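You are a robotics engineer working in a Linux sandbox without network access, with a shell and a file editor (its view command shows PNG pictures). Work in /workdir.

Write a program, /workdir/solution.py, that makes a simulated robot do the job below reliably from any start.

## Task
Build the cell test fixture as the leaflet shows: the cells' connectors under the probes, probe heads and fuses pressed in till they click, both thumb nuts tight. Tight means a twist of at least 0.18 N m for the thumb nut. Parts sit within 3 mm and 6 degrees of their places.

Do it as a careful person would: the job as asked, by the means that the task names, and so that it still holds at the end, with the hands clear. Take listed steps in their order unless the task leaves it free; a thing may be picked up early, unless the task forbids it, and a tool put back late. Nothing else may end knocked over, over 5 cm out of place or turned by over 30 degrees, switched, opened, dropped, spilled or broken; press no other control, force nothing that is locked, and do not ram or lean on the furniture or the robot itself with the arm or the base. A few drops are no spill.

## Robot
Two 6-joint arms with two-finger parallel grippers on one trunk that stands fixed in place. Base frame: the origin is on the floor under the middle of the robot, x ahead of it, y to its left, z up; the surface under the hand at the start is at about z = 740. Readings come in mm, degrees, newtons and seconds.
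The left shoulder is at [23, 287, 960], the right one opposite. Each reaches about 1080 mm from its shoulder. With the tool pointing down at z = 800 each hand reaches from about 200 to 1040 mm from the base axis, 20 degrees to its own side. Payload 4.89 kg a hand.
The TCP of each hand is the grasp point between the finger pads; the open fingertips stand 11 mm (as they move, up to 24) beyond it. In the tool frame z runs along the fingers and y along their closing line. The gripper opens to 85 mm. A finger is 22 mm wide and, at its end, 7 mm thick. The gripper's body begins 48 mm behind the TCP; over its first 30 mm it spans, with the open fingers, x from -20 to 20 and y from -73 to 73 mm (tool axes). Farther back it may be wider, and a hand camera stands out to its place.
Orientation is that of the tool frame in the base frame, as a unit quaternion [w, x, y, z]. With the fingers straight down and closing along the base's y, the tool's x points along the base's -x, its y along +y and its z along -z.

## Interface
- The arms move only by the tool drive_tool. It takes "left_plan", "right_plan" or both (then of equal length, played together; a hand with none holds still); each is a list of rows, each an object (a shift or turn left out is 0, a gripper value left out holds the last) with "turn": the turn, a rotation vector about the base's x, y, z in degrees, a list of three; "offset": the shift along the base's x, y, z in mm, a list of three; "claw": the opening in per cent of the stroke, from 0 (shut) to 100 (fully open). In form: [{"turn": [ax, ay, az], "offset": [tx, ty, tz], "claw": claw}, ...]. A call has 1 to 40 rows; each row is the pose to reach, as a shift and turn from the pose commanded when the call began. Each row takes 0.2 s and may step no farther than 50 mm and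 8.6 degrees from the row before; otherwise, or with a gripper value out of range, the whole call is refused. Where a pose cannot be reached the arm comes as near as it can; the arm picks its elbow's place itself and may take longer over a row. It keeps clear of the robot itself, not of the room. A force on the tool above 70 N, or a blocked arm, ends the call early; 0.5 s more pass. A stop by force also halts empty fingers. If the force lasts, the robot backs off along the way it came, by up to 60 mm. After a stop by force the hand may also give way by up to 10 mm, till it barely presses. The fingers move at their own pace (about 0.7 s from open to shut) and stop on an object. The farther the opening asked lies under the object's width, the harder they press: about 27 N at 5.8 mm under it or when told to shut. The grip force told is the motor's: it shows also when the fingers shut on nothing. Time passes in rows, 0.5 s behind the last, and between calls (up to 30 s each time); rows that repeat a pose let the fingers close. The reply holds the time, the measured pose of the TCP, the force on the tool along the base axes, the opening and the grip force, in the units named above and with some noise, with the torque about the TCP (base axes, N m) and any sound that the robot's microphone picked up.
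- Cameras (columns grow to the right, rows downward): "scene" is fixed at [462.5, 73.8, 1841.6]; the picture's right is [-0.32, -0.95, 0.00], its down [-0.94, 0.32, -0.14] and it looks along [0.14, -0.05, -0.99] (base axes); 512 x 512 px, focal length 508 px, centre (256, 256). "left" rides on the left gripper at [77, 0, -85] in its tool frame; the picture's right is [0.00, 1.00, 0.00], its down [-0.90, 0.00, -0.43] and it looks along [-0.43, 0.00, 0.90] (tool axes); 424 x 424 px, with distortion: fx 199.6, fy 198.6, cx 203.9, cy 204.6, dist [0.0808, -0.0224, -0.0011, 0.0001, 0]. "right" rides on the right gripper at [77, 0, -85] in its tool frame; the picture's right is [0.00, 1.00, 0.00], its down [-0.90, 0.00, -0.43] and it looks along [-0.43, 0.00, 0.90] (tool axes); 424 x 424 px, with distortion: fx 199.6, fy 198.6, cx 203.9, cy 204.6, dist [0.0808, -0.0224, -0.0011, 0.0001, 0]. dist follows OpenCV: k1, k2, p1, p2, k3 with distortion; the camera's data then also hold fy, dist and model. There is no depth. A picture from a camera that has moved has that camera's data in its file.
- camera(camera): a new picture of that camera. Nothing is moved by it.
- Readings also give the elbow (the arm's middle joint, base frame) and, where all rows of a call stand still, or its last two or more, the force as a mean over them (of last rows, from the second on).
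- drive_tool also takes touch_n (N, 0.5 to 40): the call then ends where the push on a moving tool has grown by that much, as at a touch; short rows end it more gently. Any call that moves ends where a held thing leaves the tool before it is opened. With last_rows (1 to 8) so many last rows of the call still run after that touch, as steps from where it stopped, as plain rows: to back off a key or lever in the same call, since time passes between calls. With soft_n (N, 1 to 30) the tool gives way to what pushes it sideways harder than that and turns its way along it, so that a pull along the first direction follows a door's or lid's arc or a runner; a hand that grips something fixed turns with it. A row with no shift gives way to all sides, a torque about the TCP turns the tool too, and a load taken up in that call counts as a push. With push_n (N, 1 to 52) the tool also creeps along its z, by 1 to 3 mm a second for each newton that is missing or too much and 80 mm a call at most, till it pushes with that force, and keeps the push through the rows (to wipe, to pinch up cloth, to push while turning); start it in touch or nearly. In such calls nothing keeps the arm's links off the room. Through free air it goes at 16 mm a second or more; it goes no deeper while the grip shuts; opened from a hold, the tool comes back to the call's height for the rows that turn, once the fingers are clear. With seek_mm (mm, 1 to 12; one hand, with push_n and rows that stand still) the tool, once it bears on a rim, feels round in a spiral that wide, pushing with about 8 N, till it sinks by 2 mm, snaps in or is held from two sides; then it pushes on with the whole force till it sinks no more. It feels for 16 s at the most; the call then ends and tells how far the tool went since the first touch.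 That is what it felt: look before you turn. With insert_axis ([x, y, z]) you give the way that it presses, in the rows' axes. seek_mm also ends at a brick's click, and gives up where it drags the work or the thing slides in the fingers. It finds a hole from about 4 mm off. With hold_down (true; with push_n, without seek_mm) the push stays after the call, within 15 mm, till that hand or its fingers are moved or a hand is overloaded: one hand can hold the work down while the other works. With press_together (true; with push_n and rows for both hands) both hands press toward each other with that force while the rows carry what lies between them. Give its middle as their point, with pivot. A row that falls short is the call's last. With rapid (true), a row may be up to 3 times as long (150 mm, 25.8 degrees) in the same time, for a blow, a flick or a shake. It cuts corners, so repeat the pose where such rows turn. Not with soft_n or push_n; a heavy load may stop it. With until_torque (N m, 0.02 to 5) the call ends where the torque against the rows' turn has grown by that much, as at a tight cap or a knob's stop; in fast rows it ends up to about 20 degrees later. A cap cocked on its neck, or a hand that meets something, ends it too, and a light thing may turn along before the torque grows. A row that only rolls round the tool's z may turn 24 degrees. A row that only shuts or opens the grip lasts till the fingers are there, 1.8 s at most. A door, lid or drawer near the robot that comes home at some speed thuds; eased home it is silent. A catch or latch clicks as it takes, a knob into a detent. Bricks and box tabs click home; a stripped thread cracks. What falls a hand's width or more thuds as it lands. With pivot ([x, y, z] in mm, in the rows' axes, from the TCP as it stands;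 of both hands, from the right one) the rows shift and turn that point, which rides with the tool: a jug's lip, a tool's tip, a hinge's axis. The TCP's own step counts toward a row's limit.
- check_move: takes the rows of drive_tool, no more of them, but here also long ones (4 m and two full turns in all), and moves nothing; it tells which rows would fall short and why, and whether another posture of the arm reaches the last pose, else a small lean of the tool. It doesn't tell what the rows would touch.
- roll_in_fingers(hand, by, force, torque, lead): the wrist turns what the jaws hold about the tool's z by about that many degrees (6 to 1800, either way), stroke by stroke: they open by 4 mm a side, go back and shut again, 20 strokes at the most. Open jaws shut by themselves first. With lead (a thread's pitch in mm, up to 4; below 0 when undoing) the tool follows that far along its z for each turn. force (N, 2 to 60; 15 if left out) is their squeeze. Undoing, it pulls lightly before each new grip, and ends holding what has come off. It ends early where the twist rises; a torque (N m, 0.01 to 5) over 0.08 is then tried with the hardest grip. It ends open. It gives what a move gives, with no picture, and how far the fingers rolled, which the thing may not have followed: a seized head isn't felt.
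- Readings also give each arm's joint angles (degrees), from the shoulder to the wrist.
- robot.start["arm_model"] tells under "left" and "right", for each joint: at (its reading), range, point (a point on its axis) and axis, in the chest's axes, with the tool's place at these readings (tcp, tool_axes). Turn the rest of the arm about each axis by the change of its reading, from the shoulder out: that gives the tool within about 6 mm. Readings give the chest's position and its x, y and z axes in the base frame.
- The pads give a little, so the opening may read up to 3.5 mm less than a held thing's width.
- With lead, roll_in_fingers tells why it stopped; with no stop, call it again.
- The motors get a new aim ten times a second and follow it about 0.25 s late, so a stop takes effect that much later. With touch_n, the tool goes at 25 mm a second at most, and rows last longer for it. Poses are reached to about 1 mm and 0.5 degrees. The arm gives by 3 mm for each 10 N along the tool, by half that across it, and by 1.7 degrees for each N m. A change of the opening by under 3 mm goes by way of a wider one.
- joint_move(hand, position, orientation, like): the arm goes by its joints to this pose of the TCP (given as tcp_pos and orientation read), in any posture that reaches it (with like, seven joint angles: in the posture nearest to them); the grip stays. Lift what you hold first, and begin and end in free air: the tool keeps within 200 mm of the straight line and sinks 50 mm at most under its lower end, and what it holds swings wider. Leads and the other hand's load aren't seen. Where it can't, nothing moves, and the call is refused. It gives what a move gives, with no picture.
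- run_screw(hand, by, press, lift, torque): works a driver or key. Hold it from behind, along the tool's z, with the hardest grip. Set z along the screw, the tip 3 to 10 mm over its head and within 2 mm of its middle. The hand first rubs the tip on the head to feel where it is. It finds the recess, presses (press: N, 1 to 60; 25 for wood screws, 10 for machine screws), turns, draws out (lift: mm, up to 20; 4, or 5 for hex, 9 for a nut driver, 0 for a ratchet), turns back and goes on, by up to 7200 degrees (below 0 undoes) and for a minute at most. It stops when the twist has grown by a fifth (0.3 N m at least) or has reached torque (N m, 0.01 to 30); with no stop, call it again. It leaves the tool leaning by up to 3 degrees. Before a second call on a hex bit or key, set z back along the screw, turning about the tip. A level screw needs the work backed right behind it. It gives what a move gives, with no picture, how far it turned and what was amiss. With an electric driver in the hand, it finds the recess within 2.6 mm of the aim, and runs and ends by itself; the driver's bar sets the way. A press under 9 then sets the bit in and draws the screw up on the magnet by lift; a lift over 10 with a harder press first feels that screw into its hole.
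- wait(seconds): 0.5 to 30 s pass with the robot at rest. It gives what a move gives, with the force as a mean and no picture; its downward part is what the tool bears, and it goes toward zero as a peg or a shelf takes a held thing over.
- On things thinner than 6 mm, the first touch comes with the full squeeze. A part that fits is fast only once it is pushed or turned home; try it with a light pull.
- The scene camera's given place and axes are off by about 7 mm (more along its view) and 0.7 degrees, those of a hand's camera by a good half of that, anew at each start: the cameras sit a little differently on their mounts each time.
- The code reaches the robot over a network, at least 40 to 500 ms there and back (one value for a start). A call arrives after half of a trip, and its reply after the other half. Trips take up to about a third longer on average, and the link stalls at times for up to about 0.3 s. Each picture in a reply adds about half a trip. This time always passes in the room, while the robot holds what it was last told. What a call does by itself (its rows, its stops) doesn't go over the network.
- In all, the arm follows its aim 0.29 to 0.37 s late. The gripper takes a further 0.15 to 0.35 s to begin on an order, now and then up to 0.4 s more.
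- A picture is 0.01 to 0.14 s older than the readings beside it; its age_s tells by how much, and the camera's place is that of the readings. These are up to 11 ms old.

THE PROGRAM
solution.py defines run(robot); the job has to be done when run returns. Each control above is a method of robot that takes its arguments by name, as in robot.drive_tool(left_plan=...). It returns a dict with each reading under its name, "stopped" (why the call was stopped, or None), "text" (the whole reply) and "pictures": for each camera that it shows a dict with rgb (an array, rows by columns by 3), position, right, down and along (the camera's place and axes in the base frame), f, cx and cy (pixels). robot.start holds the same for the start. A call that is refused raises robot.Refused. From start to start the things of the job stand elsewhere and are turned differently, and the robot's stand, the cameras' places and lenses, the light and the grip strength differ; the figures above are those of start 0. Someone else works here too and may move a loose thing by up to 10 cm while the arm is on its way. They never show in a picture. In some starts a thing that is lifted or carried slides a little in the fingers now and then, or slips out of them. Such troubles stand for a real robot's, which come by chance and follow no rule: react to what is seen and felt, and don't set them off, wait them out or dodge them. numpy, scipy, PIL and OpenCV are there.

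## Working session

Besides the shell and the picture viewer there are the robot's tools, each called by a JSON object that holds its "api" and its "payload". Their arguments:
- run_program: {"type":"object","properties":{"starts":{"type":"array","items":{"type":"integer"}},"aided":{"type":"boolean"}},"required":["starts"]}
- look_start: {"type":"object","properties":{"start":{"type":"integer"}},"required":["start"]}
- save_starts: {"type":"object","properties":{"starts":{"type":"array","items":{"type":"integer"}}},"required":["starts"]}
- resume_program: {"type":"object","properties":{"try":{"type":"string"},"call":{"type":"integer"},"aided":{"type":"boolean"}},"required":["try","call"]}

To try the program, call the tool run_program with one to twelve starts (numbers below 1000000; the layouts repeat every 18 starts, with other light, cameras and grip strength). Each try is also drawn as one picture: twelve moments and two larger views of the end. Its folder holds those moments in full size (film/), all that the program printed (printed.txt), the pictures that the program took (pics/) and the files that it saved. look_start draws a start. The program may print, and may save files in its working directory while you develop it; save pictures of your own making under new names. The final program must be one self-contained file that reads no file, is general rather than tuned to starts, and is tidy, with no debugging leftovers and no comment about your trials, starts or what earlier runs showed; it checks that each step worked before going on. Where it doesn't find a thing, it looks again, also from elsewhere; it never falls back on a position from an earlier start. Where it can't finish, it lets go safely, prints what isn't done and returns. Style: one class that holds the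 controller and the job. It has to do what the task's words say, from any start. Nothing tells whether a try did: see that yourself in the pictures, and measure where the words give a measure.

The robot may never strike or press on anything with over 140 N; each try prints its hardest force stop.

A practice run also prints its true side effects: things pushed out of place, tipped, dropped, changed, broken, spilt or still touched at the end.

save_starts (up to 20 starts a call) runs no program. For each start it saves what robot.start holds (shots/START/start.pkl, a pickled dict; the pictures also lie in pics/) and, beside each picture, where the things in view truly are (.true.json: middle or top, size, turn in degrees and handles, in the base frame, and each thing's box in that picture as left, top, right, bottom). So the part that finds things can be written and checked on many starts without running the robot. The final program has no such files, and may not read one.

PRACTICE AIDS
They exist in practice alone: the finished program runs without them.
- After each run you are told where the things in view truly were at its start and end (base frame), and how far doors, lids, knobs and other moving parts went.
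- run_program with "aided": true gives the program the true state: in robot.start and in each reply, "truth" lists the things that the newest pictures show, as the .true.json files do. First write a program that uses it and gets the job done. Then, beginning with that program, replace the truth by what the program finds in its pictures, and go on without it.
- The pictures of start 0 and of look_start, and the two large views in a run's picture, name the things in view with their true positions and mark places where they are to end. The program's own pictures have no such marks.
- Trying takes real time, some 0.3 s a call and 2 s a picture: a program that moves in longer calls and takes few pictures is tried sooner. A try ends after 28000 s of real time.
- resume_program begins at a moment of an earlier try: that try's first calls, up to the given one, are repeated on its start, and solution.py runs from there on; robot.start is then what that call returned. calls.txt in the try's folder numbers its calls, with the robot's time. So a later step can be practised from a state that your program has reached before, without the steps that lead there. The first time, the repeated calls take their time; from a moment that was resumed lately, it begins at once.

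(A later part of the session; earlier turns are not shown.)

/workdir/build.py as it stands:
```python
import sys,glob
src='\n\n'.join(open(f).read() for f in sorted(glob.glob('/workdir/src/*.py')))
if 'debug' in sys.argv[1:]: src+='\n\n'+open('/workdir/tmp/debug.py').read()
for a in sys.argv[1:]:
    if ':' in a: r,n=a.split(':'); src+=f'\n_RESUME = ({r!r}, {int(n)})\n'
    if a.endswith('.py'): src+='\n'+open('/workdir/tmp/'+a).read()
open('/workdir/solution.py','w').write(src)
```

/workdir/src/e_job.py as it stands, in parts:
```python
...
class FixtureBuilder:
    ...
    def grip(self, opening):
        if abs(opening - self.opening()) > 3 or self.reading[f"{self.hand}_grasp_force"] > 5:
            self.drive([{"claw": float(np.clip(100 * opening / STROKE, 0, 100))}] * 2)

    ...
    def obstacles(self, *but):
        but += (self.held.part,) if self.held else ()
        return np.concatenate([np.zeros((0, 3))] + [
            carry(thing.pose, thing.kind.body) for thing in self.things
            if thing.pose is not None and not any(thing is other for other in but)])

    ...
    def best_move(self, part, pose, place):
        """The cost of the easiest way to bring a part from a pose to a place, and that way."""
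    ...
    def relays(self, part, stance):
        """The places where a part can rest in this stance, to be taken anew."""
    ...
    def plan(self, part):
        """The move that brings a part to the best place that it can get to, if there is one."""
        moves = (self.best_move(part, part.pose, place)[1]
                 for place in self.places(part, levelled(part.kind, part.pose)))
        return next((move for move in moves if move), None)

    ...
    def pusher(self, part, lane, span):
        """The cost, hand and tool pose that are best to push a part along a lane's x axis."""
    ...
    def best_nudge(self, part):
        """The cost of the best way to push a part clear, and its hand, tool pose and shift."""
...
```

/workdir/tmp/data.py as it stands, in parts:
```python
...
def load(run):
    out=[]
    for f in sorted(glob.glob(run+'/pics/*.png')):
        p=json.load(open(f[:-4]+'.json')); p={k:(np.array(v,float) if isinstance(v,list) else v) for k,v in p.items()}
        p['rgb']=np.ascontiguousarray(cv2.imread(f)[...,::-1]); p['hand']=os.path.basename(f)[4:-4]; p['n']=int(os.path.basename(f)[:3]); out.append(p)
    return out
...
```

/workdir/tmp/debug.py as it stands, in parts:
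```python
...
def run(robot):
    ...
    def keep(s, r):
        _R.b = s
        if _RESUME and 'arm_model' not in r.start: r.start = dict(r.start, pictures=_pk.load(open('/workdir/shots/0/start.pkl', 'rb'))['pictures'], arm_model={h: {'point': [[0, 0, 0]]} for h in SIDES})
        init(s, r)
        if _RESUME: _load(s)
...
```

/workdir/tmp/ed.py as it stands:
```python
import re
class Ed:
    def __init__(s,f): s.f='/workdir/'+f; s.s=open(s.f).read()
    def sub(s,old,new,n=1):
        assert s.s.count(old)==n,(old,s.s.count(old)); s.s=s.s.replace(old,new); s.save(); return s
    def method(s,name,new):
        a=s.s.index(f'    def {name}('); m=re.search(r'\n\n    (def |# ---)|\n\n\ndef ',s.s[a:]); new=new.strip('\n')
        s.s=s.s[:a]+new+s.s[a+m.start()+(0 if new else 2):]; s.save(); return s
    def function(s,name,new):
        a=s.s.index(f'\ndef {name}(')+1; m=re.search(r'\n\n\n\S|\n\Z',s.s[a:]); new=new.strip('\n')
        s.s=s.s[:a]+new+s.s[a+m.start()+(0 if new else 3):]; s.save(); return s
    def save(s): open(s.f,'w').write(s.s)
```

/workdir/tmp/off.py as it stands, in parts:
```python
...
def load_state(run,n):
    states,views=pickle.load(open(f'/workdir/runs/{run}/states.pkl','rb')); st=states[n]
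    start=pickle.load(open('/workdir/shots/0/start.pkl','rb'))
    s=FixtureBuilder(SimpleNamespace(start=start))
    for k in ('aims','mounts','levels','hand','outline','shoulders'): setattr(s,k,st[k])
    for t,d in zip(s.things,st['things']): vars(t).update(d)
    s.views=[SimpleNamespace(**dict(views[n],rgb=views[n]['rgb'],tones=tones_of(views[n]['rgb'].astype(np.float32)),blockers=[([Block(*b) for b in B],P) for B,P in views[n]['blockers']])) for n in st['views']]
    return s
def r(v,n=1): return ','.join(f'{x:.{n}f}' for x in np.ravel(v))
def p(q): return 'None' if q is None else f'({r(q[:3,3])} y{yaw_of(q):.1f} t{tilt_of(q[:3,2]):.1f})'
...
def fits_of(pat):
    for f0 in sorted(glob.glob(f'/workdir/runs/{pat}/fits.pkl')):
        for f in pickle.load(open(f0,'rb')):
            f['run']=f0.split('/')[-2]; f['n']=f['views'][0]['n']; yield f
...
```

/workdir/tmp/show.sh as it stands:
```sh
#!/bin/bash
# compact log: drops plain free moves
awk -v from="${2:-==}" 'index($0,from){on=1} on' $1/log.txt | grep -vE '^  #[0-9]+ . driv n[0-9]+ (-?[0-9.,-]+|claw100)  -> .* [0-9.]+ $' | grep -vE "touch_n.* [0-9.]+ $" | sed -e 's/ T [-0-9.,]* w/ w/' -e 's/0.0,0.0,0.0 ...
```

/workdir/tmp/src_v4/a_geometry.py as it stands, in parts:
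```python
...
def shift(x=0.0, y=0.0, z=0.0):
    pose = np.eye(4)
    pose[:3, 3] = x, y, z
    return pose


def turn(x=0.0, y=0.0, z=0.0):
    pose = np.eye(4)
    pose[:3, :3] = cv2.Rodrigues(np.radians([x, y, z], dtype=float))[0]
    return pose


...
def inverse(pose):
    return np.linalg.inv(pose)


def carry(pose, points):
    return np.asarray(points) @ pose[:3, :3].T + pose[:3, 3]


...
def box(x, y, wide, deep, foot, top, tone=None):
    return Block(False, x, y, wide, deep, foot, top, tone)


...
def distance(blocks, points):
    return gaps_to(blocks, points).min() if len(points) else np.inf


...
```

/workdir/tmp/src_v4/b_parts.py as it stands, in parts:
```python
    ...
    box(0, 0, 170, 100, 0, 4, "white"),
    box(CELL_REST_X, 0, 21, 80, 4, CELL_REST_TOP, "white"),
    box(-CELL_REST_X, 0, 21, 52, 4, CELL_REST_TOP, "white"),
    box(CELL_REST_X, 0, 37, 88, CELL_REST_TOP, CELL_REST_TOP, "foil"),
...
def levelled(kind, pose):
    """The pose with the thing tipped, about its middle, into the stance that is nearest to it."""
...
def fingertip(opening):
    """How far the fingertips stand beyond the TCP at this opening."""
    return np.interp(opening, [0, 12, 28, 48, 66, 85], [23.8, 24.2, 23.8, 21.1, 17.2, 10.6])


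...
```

View /workdir/tmp/a.png

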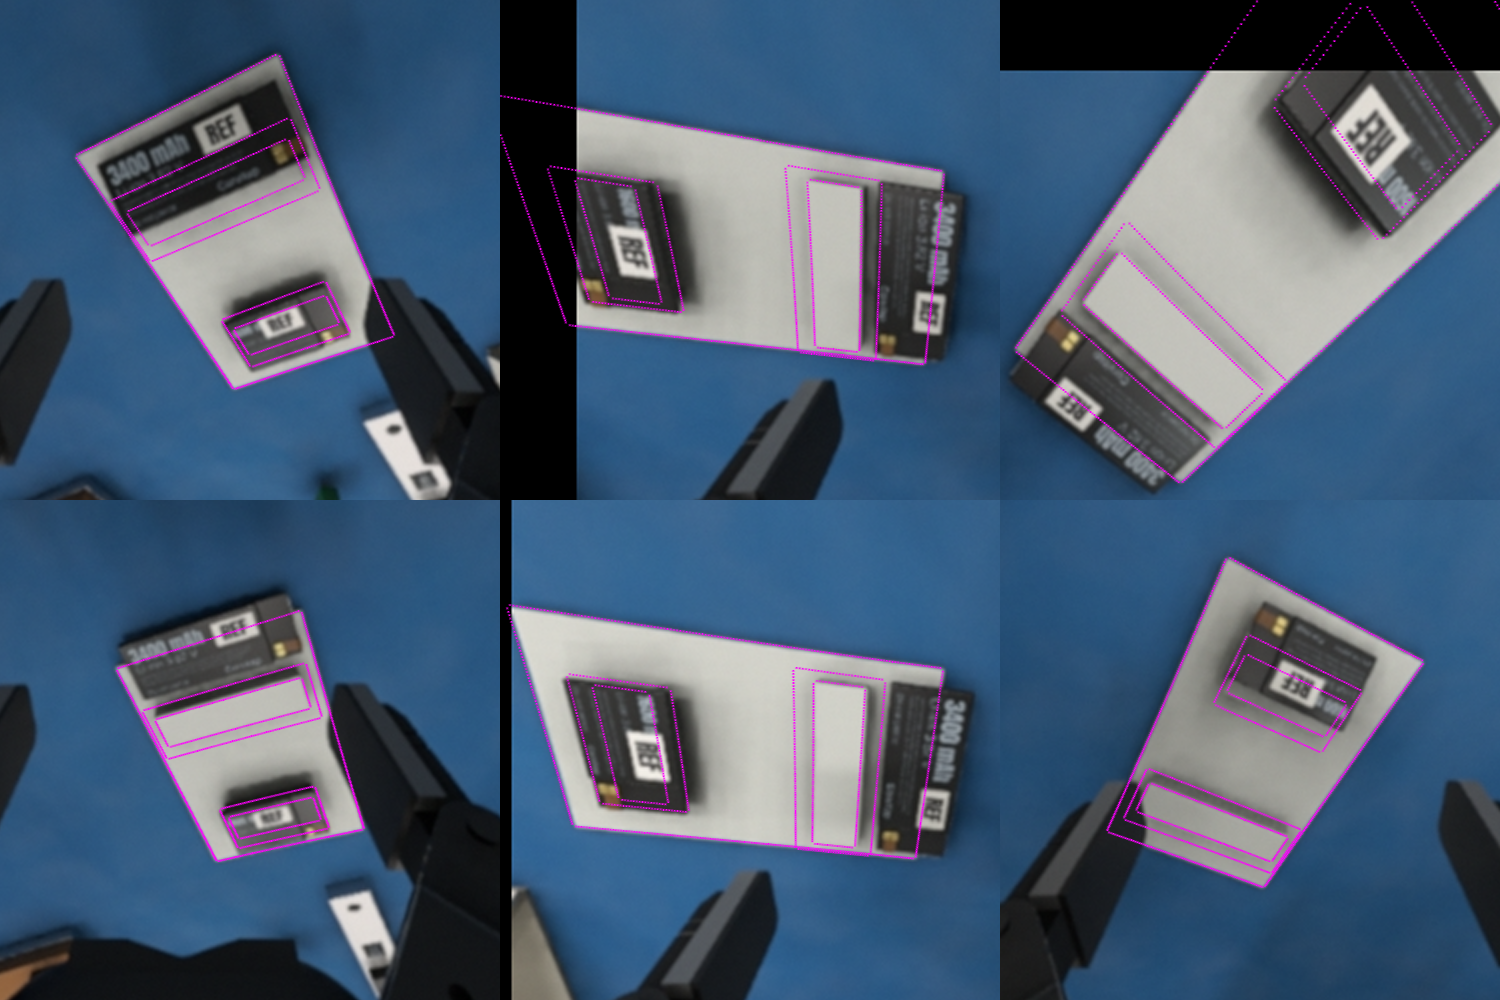

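```bash
cd /workdir && sed -i 's/box(CELL_REST_X, 0, 21, 80/box(CELL_REST_X, 0, 22, 80/; s/box(-CELL_REST_X, 0, 21, 52/box(-CELL_REST_X, 0, 22, 52/' src/b_parts.py && cat > tmp/t_nudge.py <<'E'
exec(open('/workdir/tmp/off.py').read())
import time
for run,kind,ns in (('017_start42','long cell',(148,164,228,308)),('017_start42','short cell',(449,466)),('017_start43','yellow fuse',(420,436,484))):
    states,_=pickle.load(open(f'/workdir/runs/{run}/states.pkl','rb'))
    F=[f for f in fits_of(run) if f['kind']==kind and f['tag']=='fit']
    for n in ns:
        f=min(F,key=lambda f:(abs(f['n']-n),-f['sup'])); s=load_state(run,max(k for k in states if k<f['n']))
        part=[q for q in s.parts if q.kind.name==kind][0]; part.pose=f['out']
        if run.endswith('42'): s.rest.pose=shift(820.6,256.4,740)@turn(z=86.9)
        t=time.time(); m=s.plan(part); t1=time.time(); c,h,pose,way=s.best_nudge(part)
        print(run,f['n'],p(part.pose),'plan',m and (m.hand,m.grip.along),f'{t1-t:.0f}s |',f'{c:.0f}',h,p(pose),way is not None and r(way),pose is not None and f'tip {r(carry(pose,[0,0,fingertip(0)]))}',f'{time.time()-t1:.0f}s',flush=True)
E
python3 tmp/t_nudge.py
```

```text
017_start42 148 (824.7,314.2,750.6 y-2.9 t26.3) plan None 22s | 198 left (823.3,286.4,779.2 y177.1 t180.0) 2.0,39.9,0.0 tip 823.3,286.4,755.4 36s
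017_start42 164 (824.4,328.9,743.8 y-3.7 t0.8) plan None 24s | 69 left (845.7,360.9,768.1 y146.3 t180.0) -22.2,-33.3,0.0 tip 845.7,360.9,744.3 11s
017_start42 228 (825.6,334.2,743.7 y-3.1 t0.0) plan None 22s | 49 left (884.0,315.1,768.5 y161.9 t180.0) -66.5,21.8,0.0 tip 884.0,315.1,744.7 6s
017_start42 308 (827.0,337.8,743.6 y-3.6 t0.0) plan None 21s | 45 left (881.9,319.3,768.4 y-108.6 t180.0) -66.4,22.3,0.0 tip 881.9,319.3,744.6 6s
017_start42 449 (817.7,198.2,751.3 y-3.2 t25.7) plan None 27s | 198 left (819.3,226.4,779.9 y176.8 t180.0) -2.3,-39.9,0.0 tip 819.3,226.4,756.1 47s
017_start42 465 (800.1,182.3,743.7 y-4.6 t0.0) plan None 33s | 39 left (839.9,179.0,768.5 y85.4 t180.0) -69.8,5.7,0.0 tip 839.9,179.0,744.7 11s
017_start43 420 (654.0,-205.8,747.3 y48.1 t90.0) plan None 29s | 95 right (637.5,-221.0,766.2 y168.1 t180.0) 14.5,68.5,0.0 tip 637.5,-221.0,742.4 24s
017_start43 436 (653.3,-205.6,749.0 y-133.5 t97.9) plan None 27s | 114 left (635.7,-224.0,771.6 y76.5 t180.0) 16.3,68.1,0.0 tip 635.7,-224.0,747.8 28s
017_start43 484 (647.1,-203.3,746.4 y-153.2 t90.0) plan None 27s | 156 left (633.7,-158.3,773.4 y101.8 t180.0) 14.3,-68.5,0.0 tip 633.7,-158.3,749.6 23s
```

```bash
cd /workdir && python3 - <<'E'
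exec(open('tmp/ed.py').read())
e=Ed('src/e_job.py')
e.method('best_nudge','''
    def best_nudge(self, part):
        """The cost of the best way to push a part clear, and its hand, tool pose and shift."""
        body, points = carry(part.pose, part.kind.body), self.obstacles(part)
        middle, size, yaw = cv2.minAreaRect(np.float32(body[:, :2]))
        frame, footprint = shift(*middle) @ turn(z=yaw), [box(0, 0, *size, 0, 2000)]
        walls = carry(inverse(frame), points[points[:, 2] > body[:, 2].min() + 2])
        options = []
        for span, azimuth in product((40, 70), range(0, 360, 15)):
            gaps = [distance(footprint, walls - carry(turn(z=azimuth), [far, 0, 0]))
                    for far in np.linspace(0, span - 4, 8)]
            if min(gaps) > min(gaps[0], 3) - 1.5:
                options.append((span / 5 + 25 - min(gaps[-1], 25), azimuth, span))
        relay = next(self.relays(part, levelled(part.kind, part.pose)))
        best = np.inf, None, None, None
        for least, azimuth, span in sorted(options):
            if least >= best[0]:
                break
            lane = frame @ turn(z=azimuth)
            way, (cost, hand, pose) = span * lane[:3, 0], self.pusher(part, lane, span)
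            if least + cost < best[0]:
                cost += least + min(self.best_move(part, shift(*way) @ part.pose, relay)[0], 150)
                best = min(best, (cost, hand, pose, way), key=lambda option: option[0])
        return best
''')
E
sed -i 's/t=time.time(); m=s.plan(part);/t=time.time(); m=None;/' tmp/t_nudge.py; python3 tmp/t_nudge.py
```

```text
017_start42 148 (824.7,314.2,750.6 y-2.9 t26.3) plan None 0s | 199 left (823.3,286.4,779.2 y177.1 t180.0) 2.0,39.9,0.0 tip 823.3,286.4,755.4 19s
017_start42 164 (824.4,328.9,743.8 y-3.7 t0.8) plan None 0s | 68 left (879.1,325.3,768.1 y-93.7 t180.0) -69.9,4.6,0.0 tip 879.1,325.3,744.3 5s
017_start42 228 (825.6,334.2,743.7 y-3.1 t0.0) plan None 0s | 46 left (765.3,321.6,768.5 y-168.1 t180.0) 68.5,14.4,0.0 tip 765.3,321.6,744.7 5s
017_start42 308 (827.0,337.8,743.6 y-3.6 t0.0) plan None 0s | 42 left (770.0,326.3,768.4 y101.4 t180.0) 68.6,13.9,0.0 tip 770.0,326.3,744.6 5s
017_start42 449 (817.7,198.2,751.3 y-3.2 t25.7) plan None 0s | 199 left (819.3,226.4,779.9 y176.8 t180.0) -2.3,-39.9,0.0 tip 819.3,226.4,756.1 28s
017_start42 465 (800.1,182.3,743.7 y-4.6 t0.0) plan None 0s | 38 left (839.9,179.0,768.5 y85.4 t180.0) -69.8,5.7,0.0 tip 839.9,179.0,744.7 7s
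017_start43 420 (654.0,-205.8,747.3 y48.1 t90.0) plan None 0s | 87 right (637.7,-221.1,766.2 y168.1 t180.0) 14.5,68.5,0.0 tip 637.7,-221.1,742.4 19s
017_start43 436 (653.3,-205.6,749.0 y-133.5 t97.9) plan None 0s | 107 left (635.7,-224.0,771.6 y76.5 t180.0) 16.3,68.1,0.0 tip 635.7,-224.0,747.8 24s
017_start43 484 (647.1,-203.3,746.4 y-153.2 t90.0) plan None 0s | 156 left (633.8,-158.3,773.4 y101.8 t180.0) 14.3,-68.5,0.0 tip 633.8,-158.3,749.6 18s
```

```bash
cd /workdir && cat > tmp/cells_only.py <<'E'
_load0 = _load
def _load(s):
    _load0(s); del s.parts[4:]
E
python3 build.py debug 017_start42:138 cells_only.py && python3 -c "import ast;ast.parse(open('solution.py').read())"; grep -n "" runs/017_start42/calls.txt | sed -n '137,141p' | cut -c1-120
```

```text
137:137 321.1 s camera
138:138 323.1 s drive_tool
139:139 325.2 s drive_tool
140:140 329.6 s drive_tool
141:141 329.9 s camera
```

{"api": "resume_program", "payload": {"try": "017_start42", "call": 138, "aided": true}}

```text
start 42: the program ran to its end; ended at 324 s after 1 calls; force stops 0; side effects: none; picture: runs/018_start42/film.png
truly, at the start (base frame, mm): fixture base middle [573.0, 33.0, 776.0], turned 92.0 degrees; long cell nest middle [567.0, 316.0, 747.0], turned -4.0 degrees; long reference cell middle [822.0, 298.0, 756.0], turned -3.0 degrees; short cell nest middle [612.0, 199.0, 747.0], turned 6.0 degrees; short reference cell middle [817.0, 212.0, 756.0], turned -3.0 degrees; probe bar middle [840.0, 12.0, 749.0], turned -90.0 degrees; spacer sleeve middle [651.0, -149.0, 753.0], turned 142.0 degrees; clamp bush middle [800.0, -340.0, 745.0], turned -166.0 degrees; spacer sleeve middle [776.0, -257.0, 753.0], turned 165.0 degrees; clamp bush middle [794.0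, -155.0, 745.0], turned -139.0 degrees; thumb nut middle [764.0, -447.0, 750.0], turned 143.0 degrees; probe head middle [775.0, 56.0, 759.0], turned -129.0 degrees; thumb nut middle [754.0, -105.0, 750.0], turned 8.0 degrees; probe head middle [689.0, 29.0, 759.0], turned -25.0 degrees; red fuse plug middle [832.0, -392.0, 755.0], turned -166.0 degrees; yellow fuse plug middle [579.0, -135.0, 755.0], turned 10.0 degrees
truly, at the end (base frame, mm): fixture base middle [573.0, 33.0, 776.0], turned 92.0 degrees; long cell nest middle [565.0, -12.0, 765.0], turned -88.0 degrees; long reference cell middle [824.0, 315.0, 754.0], turned -3.0 degrees; short cell nest middle [548.0, 55.0, 765.0], turned 92.0 degrees; short reference cell middle [817.0, 212.0, 756.0], turned -3.0 degrees; probe bar middle [840.0, 12.0, 749.0], turned -90.0 degrees; spacer sleeve middle [651.0, -149.0, 753.0], turned 142.0 degrees; clamp bush middle [800.0, -340.0, 745.0], turned -166.0 degrees; spacer sleeve middle [776.0, -257.0, 753.0], turned 165.0 degrees; clamp bush middle [794.0, -155.0, 745.0], turned -139.0 degrees; thumb nut middle [764.0, -447.0, 750.0], turned 143.0 degrees; probe head middle [775.0, 56.0, 759.0], turned -129.0 degrees; thumb nut middle [754.0, -105.0, 750.0], turned 8.0 degrees; probe head middle [689.0, 29.0, 759.0], turned -25.0 degrees; red fuse plug middle [832.0, -392.0, 755.0], turned -166.0 degrees; yellow fuse plug middle [579.0, -135.0, 755.0], turned 10.0 degrees
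en_pose(robot.start["pictures"][hand])
                                                                ~~~~~~~~~~~~~~~~~~~~~~~^^^^^^
KeyError: 'left'
```

```bash
cd /workdir && sed -i "s/if _RESUME and 'arm_model' not in r.start: r.start/if _RESUME: r.start/" tmp/debug.py && python3 build.py debug 017_start42:138 cells_only.py
```

```text
(no output)
```

{"api": "resume_program", "payload": {"try": "017_start42", "call": 138, "aided": true}}

```text
start 42: the program ran to its end; ended at 1314 s after 245 calls; force stops 0; side effects: none; picture: runs/019_start42/film.png
truly, at the start (base frame, mm): fixture base middle [573.0, 33.0, 776.0], turned 92.0 degrees; long cell nest middle [567.0, 316.0, 747.0], turned -4.0 degrees; long reference cell middle [822.0, 298.0, 756.0], turned -3.0 degrees; short cell nest middle [612.0, 199.0, 747.0], turned 6.0 degrees; short reference cell middle [817.0, 212.0, 756.0], turned -3.0 degrees; probe bar middle [840.0, 12.0, 749.0], turned -90.0 degrees; spacer sleeve middle [651.0, -149.0, 753.0], turned 142.0 degrees; clamp bush middle [800.0, -340.0, 745.0], turned -166.0 degrees; spacer sleeve middle [776.0, -257.0, 753.0], turned 165.0 degrees; clamp bush middle [794.0, -155.0, 745.0], turned -139.0 degrees; thumb nut middle [764.0, -447.0, 750.0], turned 143.0 degrees; probe head middle [775.0, 56.0, 759.0], turned -129.0 degrees; thumb nut middle [754.0, -105.0, 750.0], turned 8.0 degrees; probe head middle [689.0, 29.0, 759.0], turned -25.0 degrees; red fuse plug middle [832.0, -392.0, 755.0], turned -166.0 degrees; yellow fuse plug middle [579.0, -135.0, 755.0], turned 10.0 degrees
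truly, at the end (base frame, mm): fixture base middle [573.0, 33.0, 776.0], turned 92.0 degrees; long cell nest middle [565.0, -12.0, 765.0], turned -88.0 degrees; long reference cell middle [565.0, -12.0, 769.0], turned -178.0 degrees; short cell nest middle [548.0, 55.0, 765.0], turned 92.0 degrees; short reference cell middle [548.0, 55.0, 769.0], turned -178.0 degrees; probe bar middle [840.0, 12.0, 749.0], turned -90.0 degrees; spacer sleeve middle [651.0, -149.0, 753.0], turned 142.0 degrees; clamp bush middle [800.0, -340.0, 745.0], turned -166.0 degrees; spacer sleeve middle [776.0, -257.0, 753.0], turned 165.0 degrees; clamp bush middle [794.0, -155.0, 745.0], turned -139.0 degrees; thumb nut middle [764.0, -447.0, 750.0], turned 143.0 degrees; probe head middle [775.0, 56.0, 759.0], turned -129.0 degrees; thumb nut middle [754.0, -105.0, 750.0], turned 8.0 degrees; probe head middle [689.0, 29.0, 759.0], turned -25.0 degrees; red fuse plug middle [832.0, -392.0, 755.0], turned -166.0 degrees; yellow fuse plug middle [579.0, -135.0, 755.0], turned 10.0 degrees
The fixture is built.
```

```bash
cd /workdir && d=$(ls -d runs/* | tail -1); echo $d; tmp/show.sh $d '==' 170 | grep -v search | head -120
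```

```text
runs/019_start42
== long cell at #138 t=323.1 cpu 4
    recognise 30s sup 0.97
  LOCATE True (824.2,314.3,751.6 y-2.7 t26.3) err 0.2,0.4,-0.2 yaw 0.3 tilt 24
  PLAN none
  DRAG 197 left (822.8,286.5,780.1 y177.3 t180.0) [ 1.9134538  39.95420747  0.        ] 18s
    fit long cell v148 (824.7,314.4,750.7 y-3.0 t26.3) sup 0.95 d -0.5,0.1,0.9 rot -0.0,0.0,0.3 err 0.7,0.5,-1.1 yaw -0.0 tilt 24
  #149 l driv n2 claw0  -> 820.9,285.5,805.8 F 0.3,0.5,0.1 w 0.1 18.8 
!! long cell: no hand could take it where it lay
== long cell at #153 t=391.5 cpu 78
    recognise 17s sup 0.78
  LOCATE True (825.0,326.9,744.7 y-1.9 t4.5) err 0.1,-0.3,1.2 yaw 1.1
  PLAN none
  DRAG 109 left (770.2,328.5,767.6 y-91.9 t180.0) [69.96274859 -2.28337668  0.        ] 9s
    fit long cell v164 (824.7,326.6,745.0 y-0.4 t4.5) sup 0.74 d 0.3,0.3,-0.2 rot -0.0,-0.0,-1.5 err -0.2,-0.6,1.4 yaw 2.6
    fit long cell v164 (824.6,327.1,744.3 y-3.7 t4.5) sup 0.88 d 0.1,-0.1,0.4 rot 13.5,-2.1,176.3 err -0.5,0.3,0.8 yaw -0.7
!! long cell: it is not quite where it was
== long cell at #164 t=444.8 cpu 133
  PLAN none
  DRAG 109 left (879.3,323.8,770.9 y-93.7 t180.0) [-69.85370529   4.5232574    0.        ] 10s
    fit long cell v166 (825.0,327.2,744.4 y-2.9 t4.5) sup 0.79 d -0.1,-0.4,-0.1 rot -0.0,-0.0,-0.8 err -0.1,0.4,0.9 yaw 0.1
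  #167 l driv n2 claw0  -> 882.5,324.1,806.3 F 0.1,0.4,0.1 w 0.0 18.6 
  #169 l driv n3 -69.4,4.7,-0.5 {'touch_n': 8} -> 833.6,325.4,772.3 F -2.0,-0.2,5.4 w 0.0 13.5 stopped in row 2 (left hand): the force on the tool changed by as much as w
!! long cell: no hand could take it where it lay
== long cell at #171 t=489.5 cpu 167
    recognise 14s sup 0.78
  LOCATE True (821.0,327.5,744.4 y-2.4) err 0.0,-0.5,0.9 yaw 0.6
  PLAN none
  DRAG 104 left (875.8,325.3,769.2 y87.6 t180.0) [-69.93909663   2.91937708   0.        ] 5s
    fit long cell v184 (821.6,325.2,744.0 y-2.6) sup 0.78 d -2.3,0.7,0.4 rot 0.0,0.0,0.2 err 0.6,-2.8,0.5 yaw 0.4
  #185 l driv n2 claw0  -> 873.7,326.8,804.7 F 0.2,-0.9,0.5 w 0.0 18.5 
  #188 l driv n3 -70.0,3.2,-0.2 {'touch_n': 8} -> 836.9,327.4,772.3 F -2.8,0.7,4.9 w 0.0 14.6 stopped in row 2 (left hand): the force on the tool changed by as much as wa
!! long cell: no hand could take it where it lay
== long cell at #190 t=565.2 cpu 212
    recognise 13s sup 0.82
  LOCATE True (820.5,327.5,744.6 y-2.3) err -0.5,-0.5,1.1 yaw 0.7
  PLAN none
  DRAG 150 left (755.6,329.2,770.8 y-91.8 t155.0) [69.94477487 -2.78001234  0.        ] 6s
    fit long cell v200 (820.4,327.4,744.5 y-2.3) sup 0.98 d 0.2,0.1,0.1 rot err -0.6,-0.6,1.0 yaw 0.7
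  #201 l driv n2 claw0  -> 755.6,328.3,826.1 F 0.0,0.0,0.3 w 0.0 18.9 
  #203 l driv n3 69.7,-2.1,-0.6 {'touch_n': 8} -> 774.3,326.9,772.2 F 1.2,-0.4,2.1 w 0.0 18.5 stopped in row 1 (left hand): the force on the tool changed by as much as wa
!! long cell: no hand could take it where it lay
== long cell at #205 t=626.8 cpu 259
    recognise 20s sup 0.81
  LOCATE True (824.1,326.7,745.7 y-1.7 t3.6) err 0.2,-1.2,2.2 yaw 1.3
  PLAN none
  DRAG 152 left (755.7,328.0,775.0 y177.8 t155.0) [69.96758776 -2.1299444   0.        ] 11s
    fit long cell v218 (824.5,326.7,745.7 y-2.1 t3.6) sup 0.81 d -0.4,0.1,0.3 rot 0.1,-0.0,0.3 err 0.6,-1.2,2.1 yaw 0.9
  #219 l driv n2 claw0  -> 754.5,328.9,811.9 F 0.2,-0.5,0.1 w 0.0 18.7 
  #222 l driv n3 69.5,-1.9,0.0 {'touch_n': 8} -> 820.3,325.3,774.8 F -0.6,0.3,0.4 w 0.0 18.9 stopped in row 3 (left hand): the force on the tool changed by as much as was
!! long cell: no hand could take it where it lay
== long cell at #224 t=702.1 cpu 317
    recognise 16s sup 0.78
  LOCATE True (823.9,326.8,744.4 y-1.8) err -0.1,-1.2,0.8 yaw 1.2
  PLAN none
  DRAG 154 left (759.1,328.0,770.5 y88.6 t155.0) [69.96515924 -2.20827827  0.        ] 6s
    fit long cell v235 (823.3,330.4,744.5 y-3.5) sup 0.81 d 3.6,-0.7,-0.3 rot -0.1,-0.7,1.5 err -0.7,2.4,0.9 yaw -0.5
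!! long cell: it is not quite where it was
== long cell at #235 t=760.8 cpu 368
  PLAN none
  DRAG 94 left (881.6,310.9,769.3 y161.5 t180.0) [-66.39282015  22.18092497   0.        ] 5s
    fit long cell v237 (824.1,327.8,744.0 y-3.5) sup 0.82 d -1.6,-2.3,0.5 rot -0.0,-0.0,-0.0 err 0.1,-0.2,0.4 yaw -0.5
!! long cell: it is not quite where it was
== long cell at #237 t=794.2 cpu 397
  PLAN none
  DRAG 153 left (868.8,323.9,770.2 y87.2 t155.0) [-69.87304506   4.21397364   0.        ] 6s
    fit long cell v239 (823.7,325.3,744.0 y-2.8) sup 0.78 d -2.5,-0.2,-0.3 rot 0.0,0.3,-0.6 err -0.3,-2.7,0.4 yaw 0.2
!! long cell: it is not quite where it was
== long cell at #239 t=828.6 cpu 427
  PLAN none
  DRAG 156 left (868.4,322.1,770.2 y87.7 t155.0) [-69.91700126   3.40777566   0.        ] 6s
    fit long cell v241 (823.7,325.3,744.2 y-2.7) sup 0.80 d 0.1,0.1,-0.2 rot 0.0,0.0,-0.1 err -0.3,-2.7,0.6 yaw 0.3
  #242 l driv n2 claw0  -> 869.0,321.9,826.3 F -0.4,0.2,-1.7 w 0.0 17.2 
  #247 l driv n3 -70.0,3.3,-0.4 {'touch_n': 8} -> 806.0,323.9,772.4 F -0.1,-0.4,1.3 w 0.0 16.5 stopped in row 3 (left hand): the force on the tool changed by as much as w
!! long cell: no hand could take it where it lay
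== long cell at #249 t=878.3 cpu 458
    recognise 19s sup 0.81
  LOCATE True (823.0,327.2,744.8 y-2.1 t1.3) err 0.0,-0.9,1.3 yaw 0.9
  PLAN none
  DRAG 185 left (877.8,325.1,768.9 y-92.1 t180.0) [-69.95364317   2.54711735   0.        ] 7s
    fit long cell v261 (823.3,327.0,744.0 y-2.0 t1.3) sup 0.84 d 0.2,-0.3,0.8 rot 0.0,-0.0,-0.1 err 0.3,-1.1,0.4 yaw 1.0
  #262 l driv n2 claw0  -> 878.9,325.1,807.1 F 0.4,0.1,-0.2 w 0.0 19.0 
  #265 l driv n3 -70.0,2.6,-0.5 {'touch_n': 8} -> 853.2,325.1,772.3 F 0.1,-0.8,1.8 w 0.0 18.3 stopped in row 1 (left hand): the force on the tool changed by as much as wa
!! long cell: no hand could take it where it lay
== long cell at #267 t=943.4 cpu 512
    recognise 19s sup 0.77
  LOCATE True (822.2,327.0,744.5 y-1.9) err -0.8,-1.0,1.0 yaw 1.1
  PLAN none
  DRAG 185 left (877.0,325.2,769.3 y88.1 t180.0) [-69.9600413    2.36487239   0.        ] 6s
    fit long cell v280 (823.0,325.2,744.1 y-2.3) sup 0.87 d -1.7,0.9,0.4 rot 0.0,-0.0,0.4 err -0.0,-2.8,0.5 yaw 0.7
  #281 l driv n2 claw0  -> 876.3,325.7,806.1 F 0.3,1.1,-0.1 w 0.1 13.8 
  #286 l driv n3 -70.0,2.2,-0.5 {'touch_n': 8} -> 850.5,327.0,772.2 F -1.8,1.5,3.6 w 0.1 13.6 stopped in row 1 (left hand): the force on the tool changed by as much as wa
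!! long cell: no hand could take it where it lay
== long cell at #288 t=1021.7 cpu 565
    recognise 10s sup 0.71
  LOCATE True (821.4,326.6,745.5 y-2.3) err -0.6,-1.4,1.9 yaw 0.7
  PLAN none
  DRAG 185 left (879.7,324.3,770.3 y177.7 t180.0) [-69.94289529   2.82690624   0.        ] 6s
    fit long cell v299 (822.0,327.6,744.3 y-3.0) sup 0.96 d -0.6,1.0,1.2 rot 0.0,-0.0,0.7 err 0.0,-0.4,0.7 yaw 0.0
  #300 l driv n2 claw0  -> 881.5,323.9,806.1 F 0.2,-0.7,0.4 w 0.2 17.5 
!! long cell: no hand could take it where it lay
== long cell at #305 t=1089.1 cpu 610
    recognise 20s sup 0.78
  LOCATE True (805.4,328.5,744.1 y-2.1) err -0.6,-0.5,0.5 yaw -0.1
  PLAN none
  DRAG 103 left (745.4,314.7,768.9 y-167.1 t180.0) [68.23089347 15.63794027  0.        ] 7s
    fit long cell v316 (805.7,328.3,743.9 y-1.6) sup 0.92 d -0.2,-0.2,0.2 rot 0.0,-0.0,-0.5 err -0.3,-0.7,0.3 yaw 0.4
  #317 l driv n2 claw0  -> 743.2,314.5,806.3 F -1.0,1.3,-0.7 w 0.1 13.4 
!! long cell: no hand could take it where it lay
== long cell at #322 t=1158.2 cpu 665
    recognise 23s sup 0.92
  LOCATE True (864.3,349.4,742.9 y11.9 t6.9) err 0.3,-0.3,0.4 yaw -0.1 tilt 6
  PLAN left (90, 37.0, 1.6, 0, -0.6) open 14 lean 20/20 from (864.3,349.4,742.9 y11.9 t6.9) 1s
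  #333 l driv n2 claw60  -> 860.9,351.8,813.5 F -0.2,-0.2,-0.1 w 51.5 0.1 
    fit long cell v334 (864.8,349.8,742.4 y11.8 t6.9) sup 0.97 d -0.3,0.3,0.7 rot 0.0,0.0,0.1 err 0.8,0.1,-0.2 yaw -0.2 tilt 6
    fit long cell v336 (865.4,349.9,742.3 y11.8 t6.9) sup 0.91 d -0.5,0.0,0.3 rot err 1.4,0.2,-0.3 yaw -0.2 tilt 6
  #338 l driv n2 claw0  -> 861.2,352.4,767.7 F -0.1,0.9,2.8 w 37.1 22.4 
    GRIP long cell v339 (865.7,350.6,742.4 y11.4 t6.7) sup 0.76 d -0.5,0.3,-0.0 rot -0.0,-0.0,0.0 err 0.7,0.9,-0.2 yaw -0.6 tilt 5
  PLACE base (-45.0,9.5,27.0 y90.0) 0s
    HOLD long cell v345 (562.0,-11.8,794.9 y-178.3 t0.1) sup 0.88 d -0.0,-0.1,0.0 rot -0.0,0.0,-0.0 err -1.0,0.2,-0.6 yaw -0.3 tilt 1
    fit base v345 (572.1,33.2,739.8 y91.8) sup 0.93 d -0.3,0.3,0.6 rot 0.0,-0.0,0.1 err -0.9,0.2,-0.2 yaw -0.2
```

```bash
cd /workdir && grep -E '^  #(15[0-3]|16[7-9]|170|18[5-9]|20[1-4]|26[2-6]|28[1-7]|30[0-5]|31[7-9]|32[0-2]) ' runs/019_start42/log.txt | cut -c1-175
```

```text
  #150 l driv n2 1.0,0.5,-24.7 {'touch_n': 4} -> 823.6,286.3,780.3 F -0.9,-0.4,-1.5 T 0.06,0.04,0.00 w 0.1 18.9 
  #151 l driv n3 1.5,40.1,-0.6 {'touch_n': 8} -> 826.0,325.7,779.3 F -0.4,-0.5,0.0 T -0.01,0.00,0.00 w 0.1 18.7 
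  #152 l driv n2 0.4,-4.4,-0.4  -> 825.2,322.2,779.2 F 0.3,0.7,0.0 T 0.01,0.01,0.00 w 0.1 18.4 
  #153 l driv n2 -0.3,0.2,30.0  -> 826.2,321.8,807.1 F -0.1,0.4,-0.1 T 0.00,0.00,0.00 w 0.1 18.3 
  #167 l driv n2 claw0  -> 882.5,324.1,806.3 F 0.1,0.4,0.1 T 0.01,0.00,0.02 w 0.0 18.6 
  #168 l driv n2 -1.6,-0.2,-34.1 {'touch_n': 4} -> 878.3,323.5,770.9 F -0.4,0.5,-0.5 T 0.02,-0.01,-0.02 w 0.0 18.5 
  #169 l driv n3 -69.4,4.7,-0.5 {'touch_n': 8} -> 833.6,325.4,772.3 F -2.0,-0.2,5.4 T -0.01,0.05,0.01 w 0.0 13.5 stopped in row 2 (left hand): the force on the tool changed by
  #170 l driv n2 4.0,-0.3,0.0  -> 836.3,325.9,772.3 F -3.8,-0.3,6.9 T 0.02,0.09,-0.02 w 0.0 13.5 
  #185 l driv n2 claw0  -> 873.7,326.8,804.7 F 0.2,-0.9,0.5 T 0.02,0.02,0.01 w 0.0 18.5 
  #186 l driv n2 1.1,-0.8,-35.0 {'touch_n': 4} -> 877.4,324.3,770.4 F -0.1,0.5,-0.5 T 0.03,-0.01,0.01 w 0.0 18.4 
  #187 l driv n2 -0.8,0.5,-0.8 {'touch_n': 6} -> 876.0,324.6,769.3 F -0.5,-0.2,0.5 T 0.01,0.01,0.01 w 0.0 18.4 
  #188 l driv n3 -70.0,3.2,-0.2 {'touch_n': 8} -> 836.9,327.4,772.3 F -2.8,0.7,4.9 T 0.01,0.06,-0.01 w 0.0 14.6 stopped in row 2 (left hand): the force on the tool changed by 
  #189 l driv n2 4.0,-0.2,0.0  -> 839.6,327.3,772.2 F -3.6,0.3,6.1 T 0.02,0.06,0.01 w 0.0 13.4 
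  #201 l driv n2 claw0  -> 755.6,328.3,826.1 F 0.0,0.0,0.3 T -0.01,0.00,0.01 w 0.0 18.9 
  #202 l driv n3 0.0,0.4,-54.4 {'touch_n': 4} -> 756.1,327.8,771.0 F 0.8,-0.4,0.3 T 0.00,-0.03,0.02 w 0.0 18.2 
  #203 l driv n3 69.7,-2.1,-0.6 {'touch_n': 8} -> 774.3,326.9,772.2 F 1.2,-0.4,2.1 T 0.00,-0.07,-0.02 w 0.0 18.5 stopped in row 1 (left hand): the force on the tool changed by
  #204 l driv n2 -4.0,0.2,0.0  -> 770.7,328.4,771.2 F -0.2,0.9,1.0 T -0.04,0.00,-0.03 w 0.0 18.4 
  #262 l driv n2 claw0  -> 878.9,325.1,807.1 F 0.4,0.1,-0.2 T -0.02,-0.02,-0.01 w 0.0 19.0 
  #263 l driv n2 -0.5,0.0,-36.5 {'touch_n': 4} -> 877.0,325.1,770.4 F 0.8,0.2,0.5 T 0.04,0.00,0.00 w 0.0 18.9 
  #264 l driv n2 0.4,0.0,-0.9 {'touch_n': 6} -> 878.0,325.1,769.6 F 0.0,0.7,0.2 T 0.00,0.00,-0.03 w 0.0 18.4 
  #265 l driv n3 -70.0,2.6,-0.5 {'touch_n': 8} -> 853.2,325.1,772.3 F 0.1,-0.8,1.8 T -0.01,-0.02,-0.01 w 0.0 18.3 stopped in row 1 (left hand): the force on the tool changed b
  #266 l driv n2 4.0,-0.1,0.0  -> 857.3,324.5,772.6 F 0.5,0.5,0.4 T 0.00,0.01,0.00 w 0.0 18.6 
  #281 l driv n2 claw0  -> 876.3,325.7,806.1 F 0.3,1.1,-0.1 T 0.00,0.00,0.00 w 0.1 13.8 
  #282 l driv n2 0.3,-0.3,-35.6 {'touch_n': 4} -> 878.1,322.8,768.8 F -0.1,0.5,-0.3 T 0.02,0.05,0.00 w 0.1 13.8 
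  #283 l driv n2 -0.6,1.2,0.1 {'touch_n': 6} -> 877.0,324.5,768.2 F -1.3,0.1,-0.1 T -0.04,0.01,0.01 w 0.1 13.4 
  #284 l driv n2 -0.0,0.3,0.1 {'touch_n': 6} -> 876.9,324.7,770.2 F 0.3,0.5,-0.4 T 0.03,0.03,-0.02 w 0.1 14.0 
  #285 l driv n2 0.0,0.2,0.1 {'touch_n': 6} -> 877.1,325.5,770.0 F 0.2,-0.6,-0.3 T -0.02,0.00,-0.01 w 0.1 13.7 
  #286 l driv n3 -70.0,2.2,-0.5 {'touch_n': 8} -> 850.5,327.0,772.2 F -1.8,1.5,3.6 T 0.03,0.05,0.01 w 0.1 13.6 stopped in row 1 (left hand): the force on the tool changed by a
  #287 l driv n2 4.0,-0.1,0.0  -> 853.0,327.0,772.2 F -3.1,0.7,7.2 T 0.03,0.09,0.01 w 0.1 12.9 
  #300 l driv n2 claw0  -> 881.5,323.9,806.1 F 0.2,-0.7,0.4 T -0.01,0.00,0.01 w 0.2 17.5 
  #301 l driv n2 -0.9,0.2,-34.6 {'touch_n': 4} -> 880.7,326.0,770.6 F 0.1,-0.5,-0.2 T -0.03,-0.04,-0.03 w 0.2 18.0 
  #302 l driv n2 -0.5,-0.9,-0.4 {'touch_n': 6} -> 880.4,324.0,770.2 F -0.7,0.0,-0.2 T -0.03,-0.01,0.00 w 0.2 18.1 
  #303 l driv n3 -70.3,3.0,-0.1 {'touch_n': 8} -> 808.9,327.3,772.6 F 2.6,0.9,4.8 T 0.05,0.00,-0.02 w 0.2 13.0 
  #304 l driv n2 3.6,-0.1,1.2  -> 810.8,327.4,772.3 F -1.5,1.6,3.2 T 0.02,0.11,-0.02 w 0.2 12.8 
  #305 l driv n2 -1.0,0.1,29.8  -> 810.5,327.4,801.5 F 0.5,-0.2,-0.2 T 0.03,0.04,0.04 w 0.2 18.1 
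  #317 l driv n2 claw0  -> 743.2,314.5,806.3 F -1.0,1.3,-0.7 T -0.01,-0.01,-0.01 w 0.1 13.4 
  #318 l driv n2 1.1,0.1,-36.1 {'touch_n': 4} -> 744.4,313.5,767.3 F 1.9,0.5,-0.3 T 0.06,-0.01,-0.01 w 0.1 13.1 
  #319 l driv n2 0.5,0.6,0.6 {'touch_n': 6} -> 745.5,314.2,768.2 F 0.5,-0.1,0.4 T 0.05,-0.02,-0.03 w 0.1 13.7 
  #320 l driv n3 68.2,15.9,0.2 {'touch_n': 8} -> 812.0,330.5,769.6 F -0.4,0.4,0.9 T 0.02,0.00,-0.01 w 0.1 13.6 
  #321 l driv n2 -4.7,-0.8,0.4  -> 808.8,329.6,770.5 F -0.3,-0.2,-0.1 T 0.02,0.03,0.03 w 0.1 13.2 
  #322 l driv n2 0.3,-0.0,30.5  -> 808.4,330.7,802.8 F -0.4,-0.9,0.2 T 0.00,0.00,0.00 w 0.1 13.2 
```

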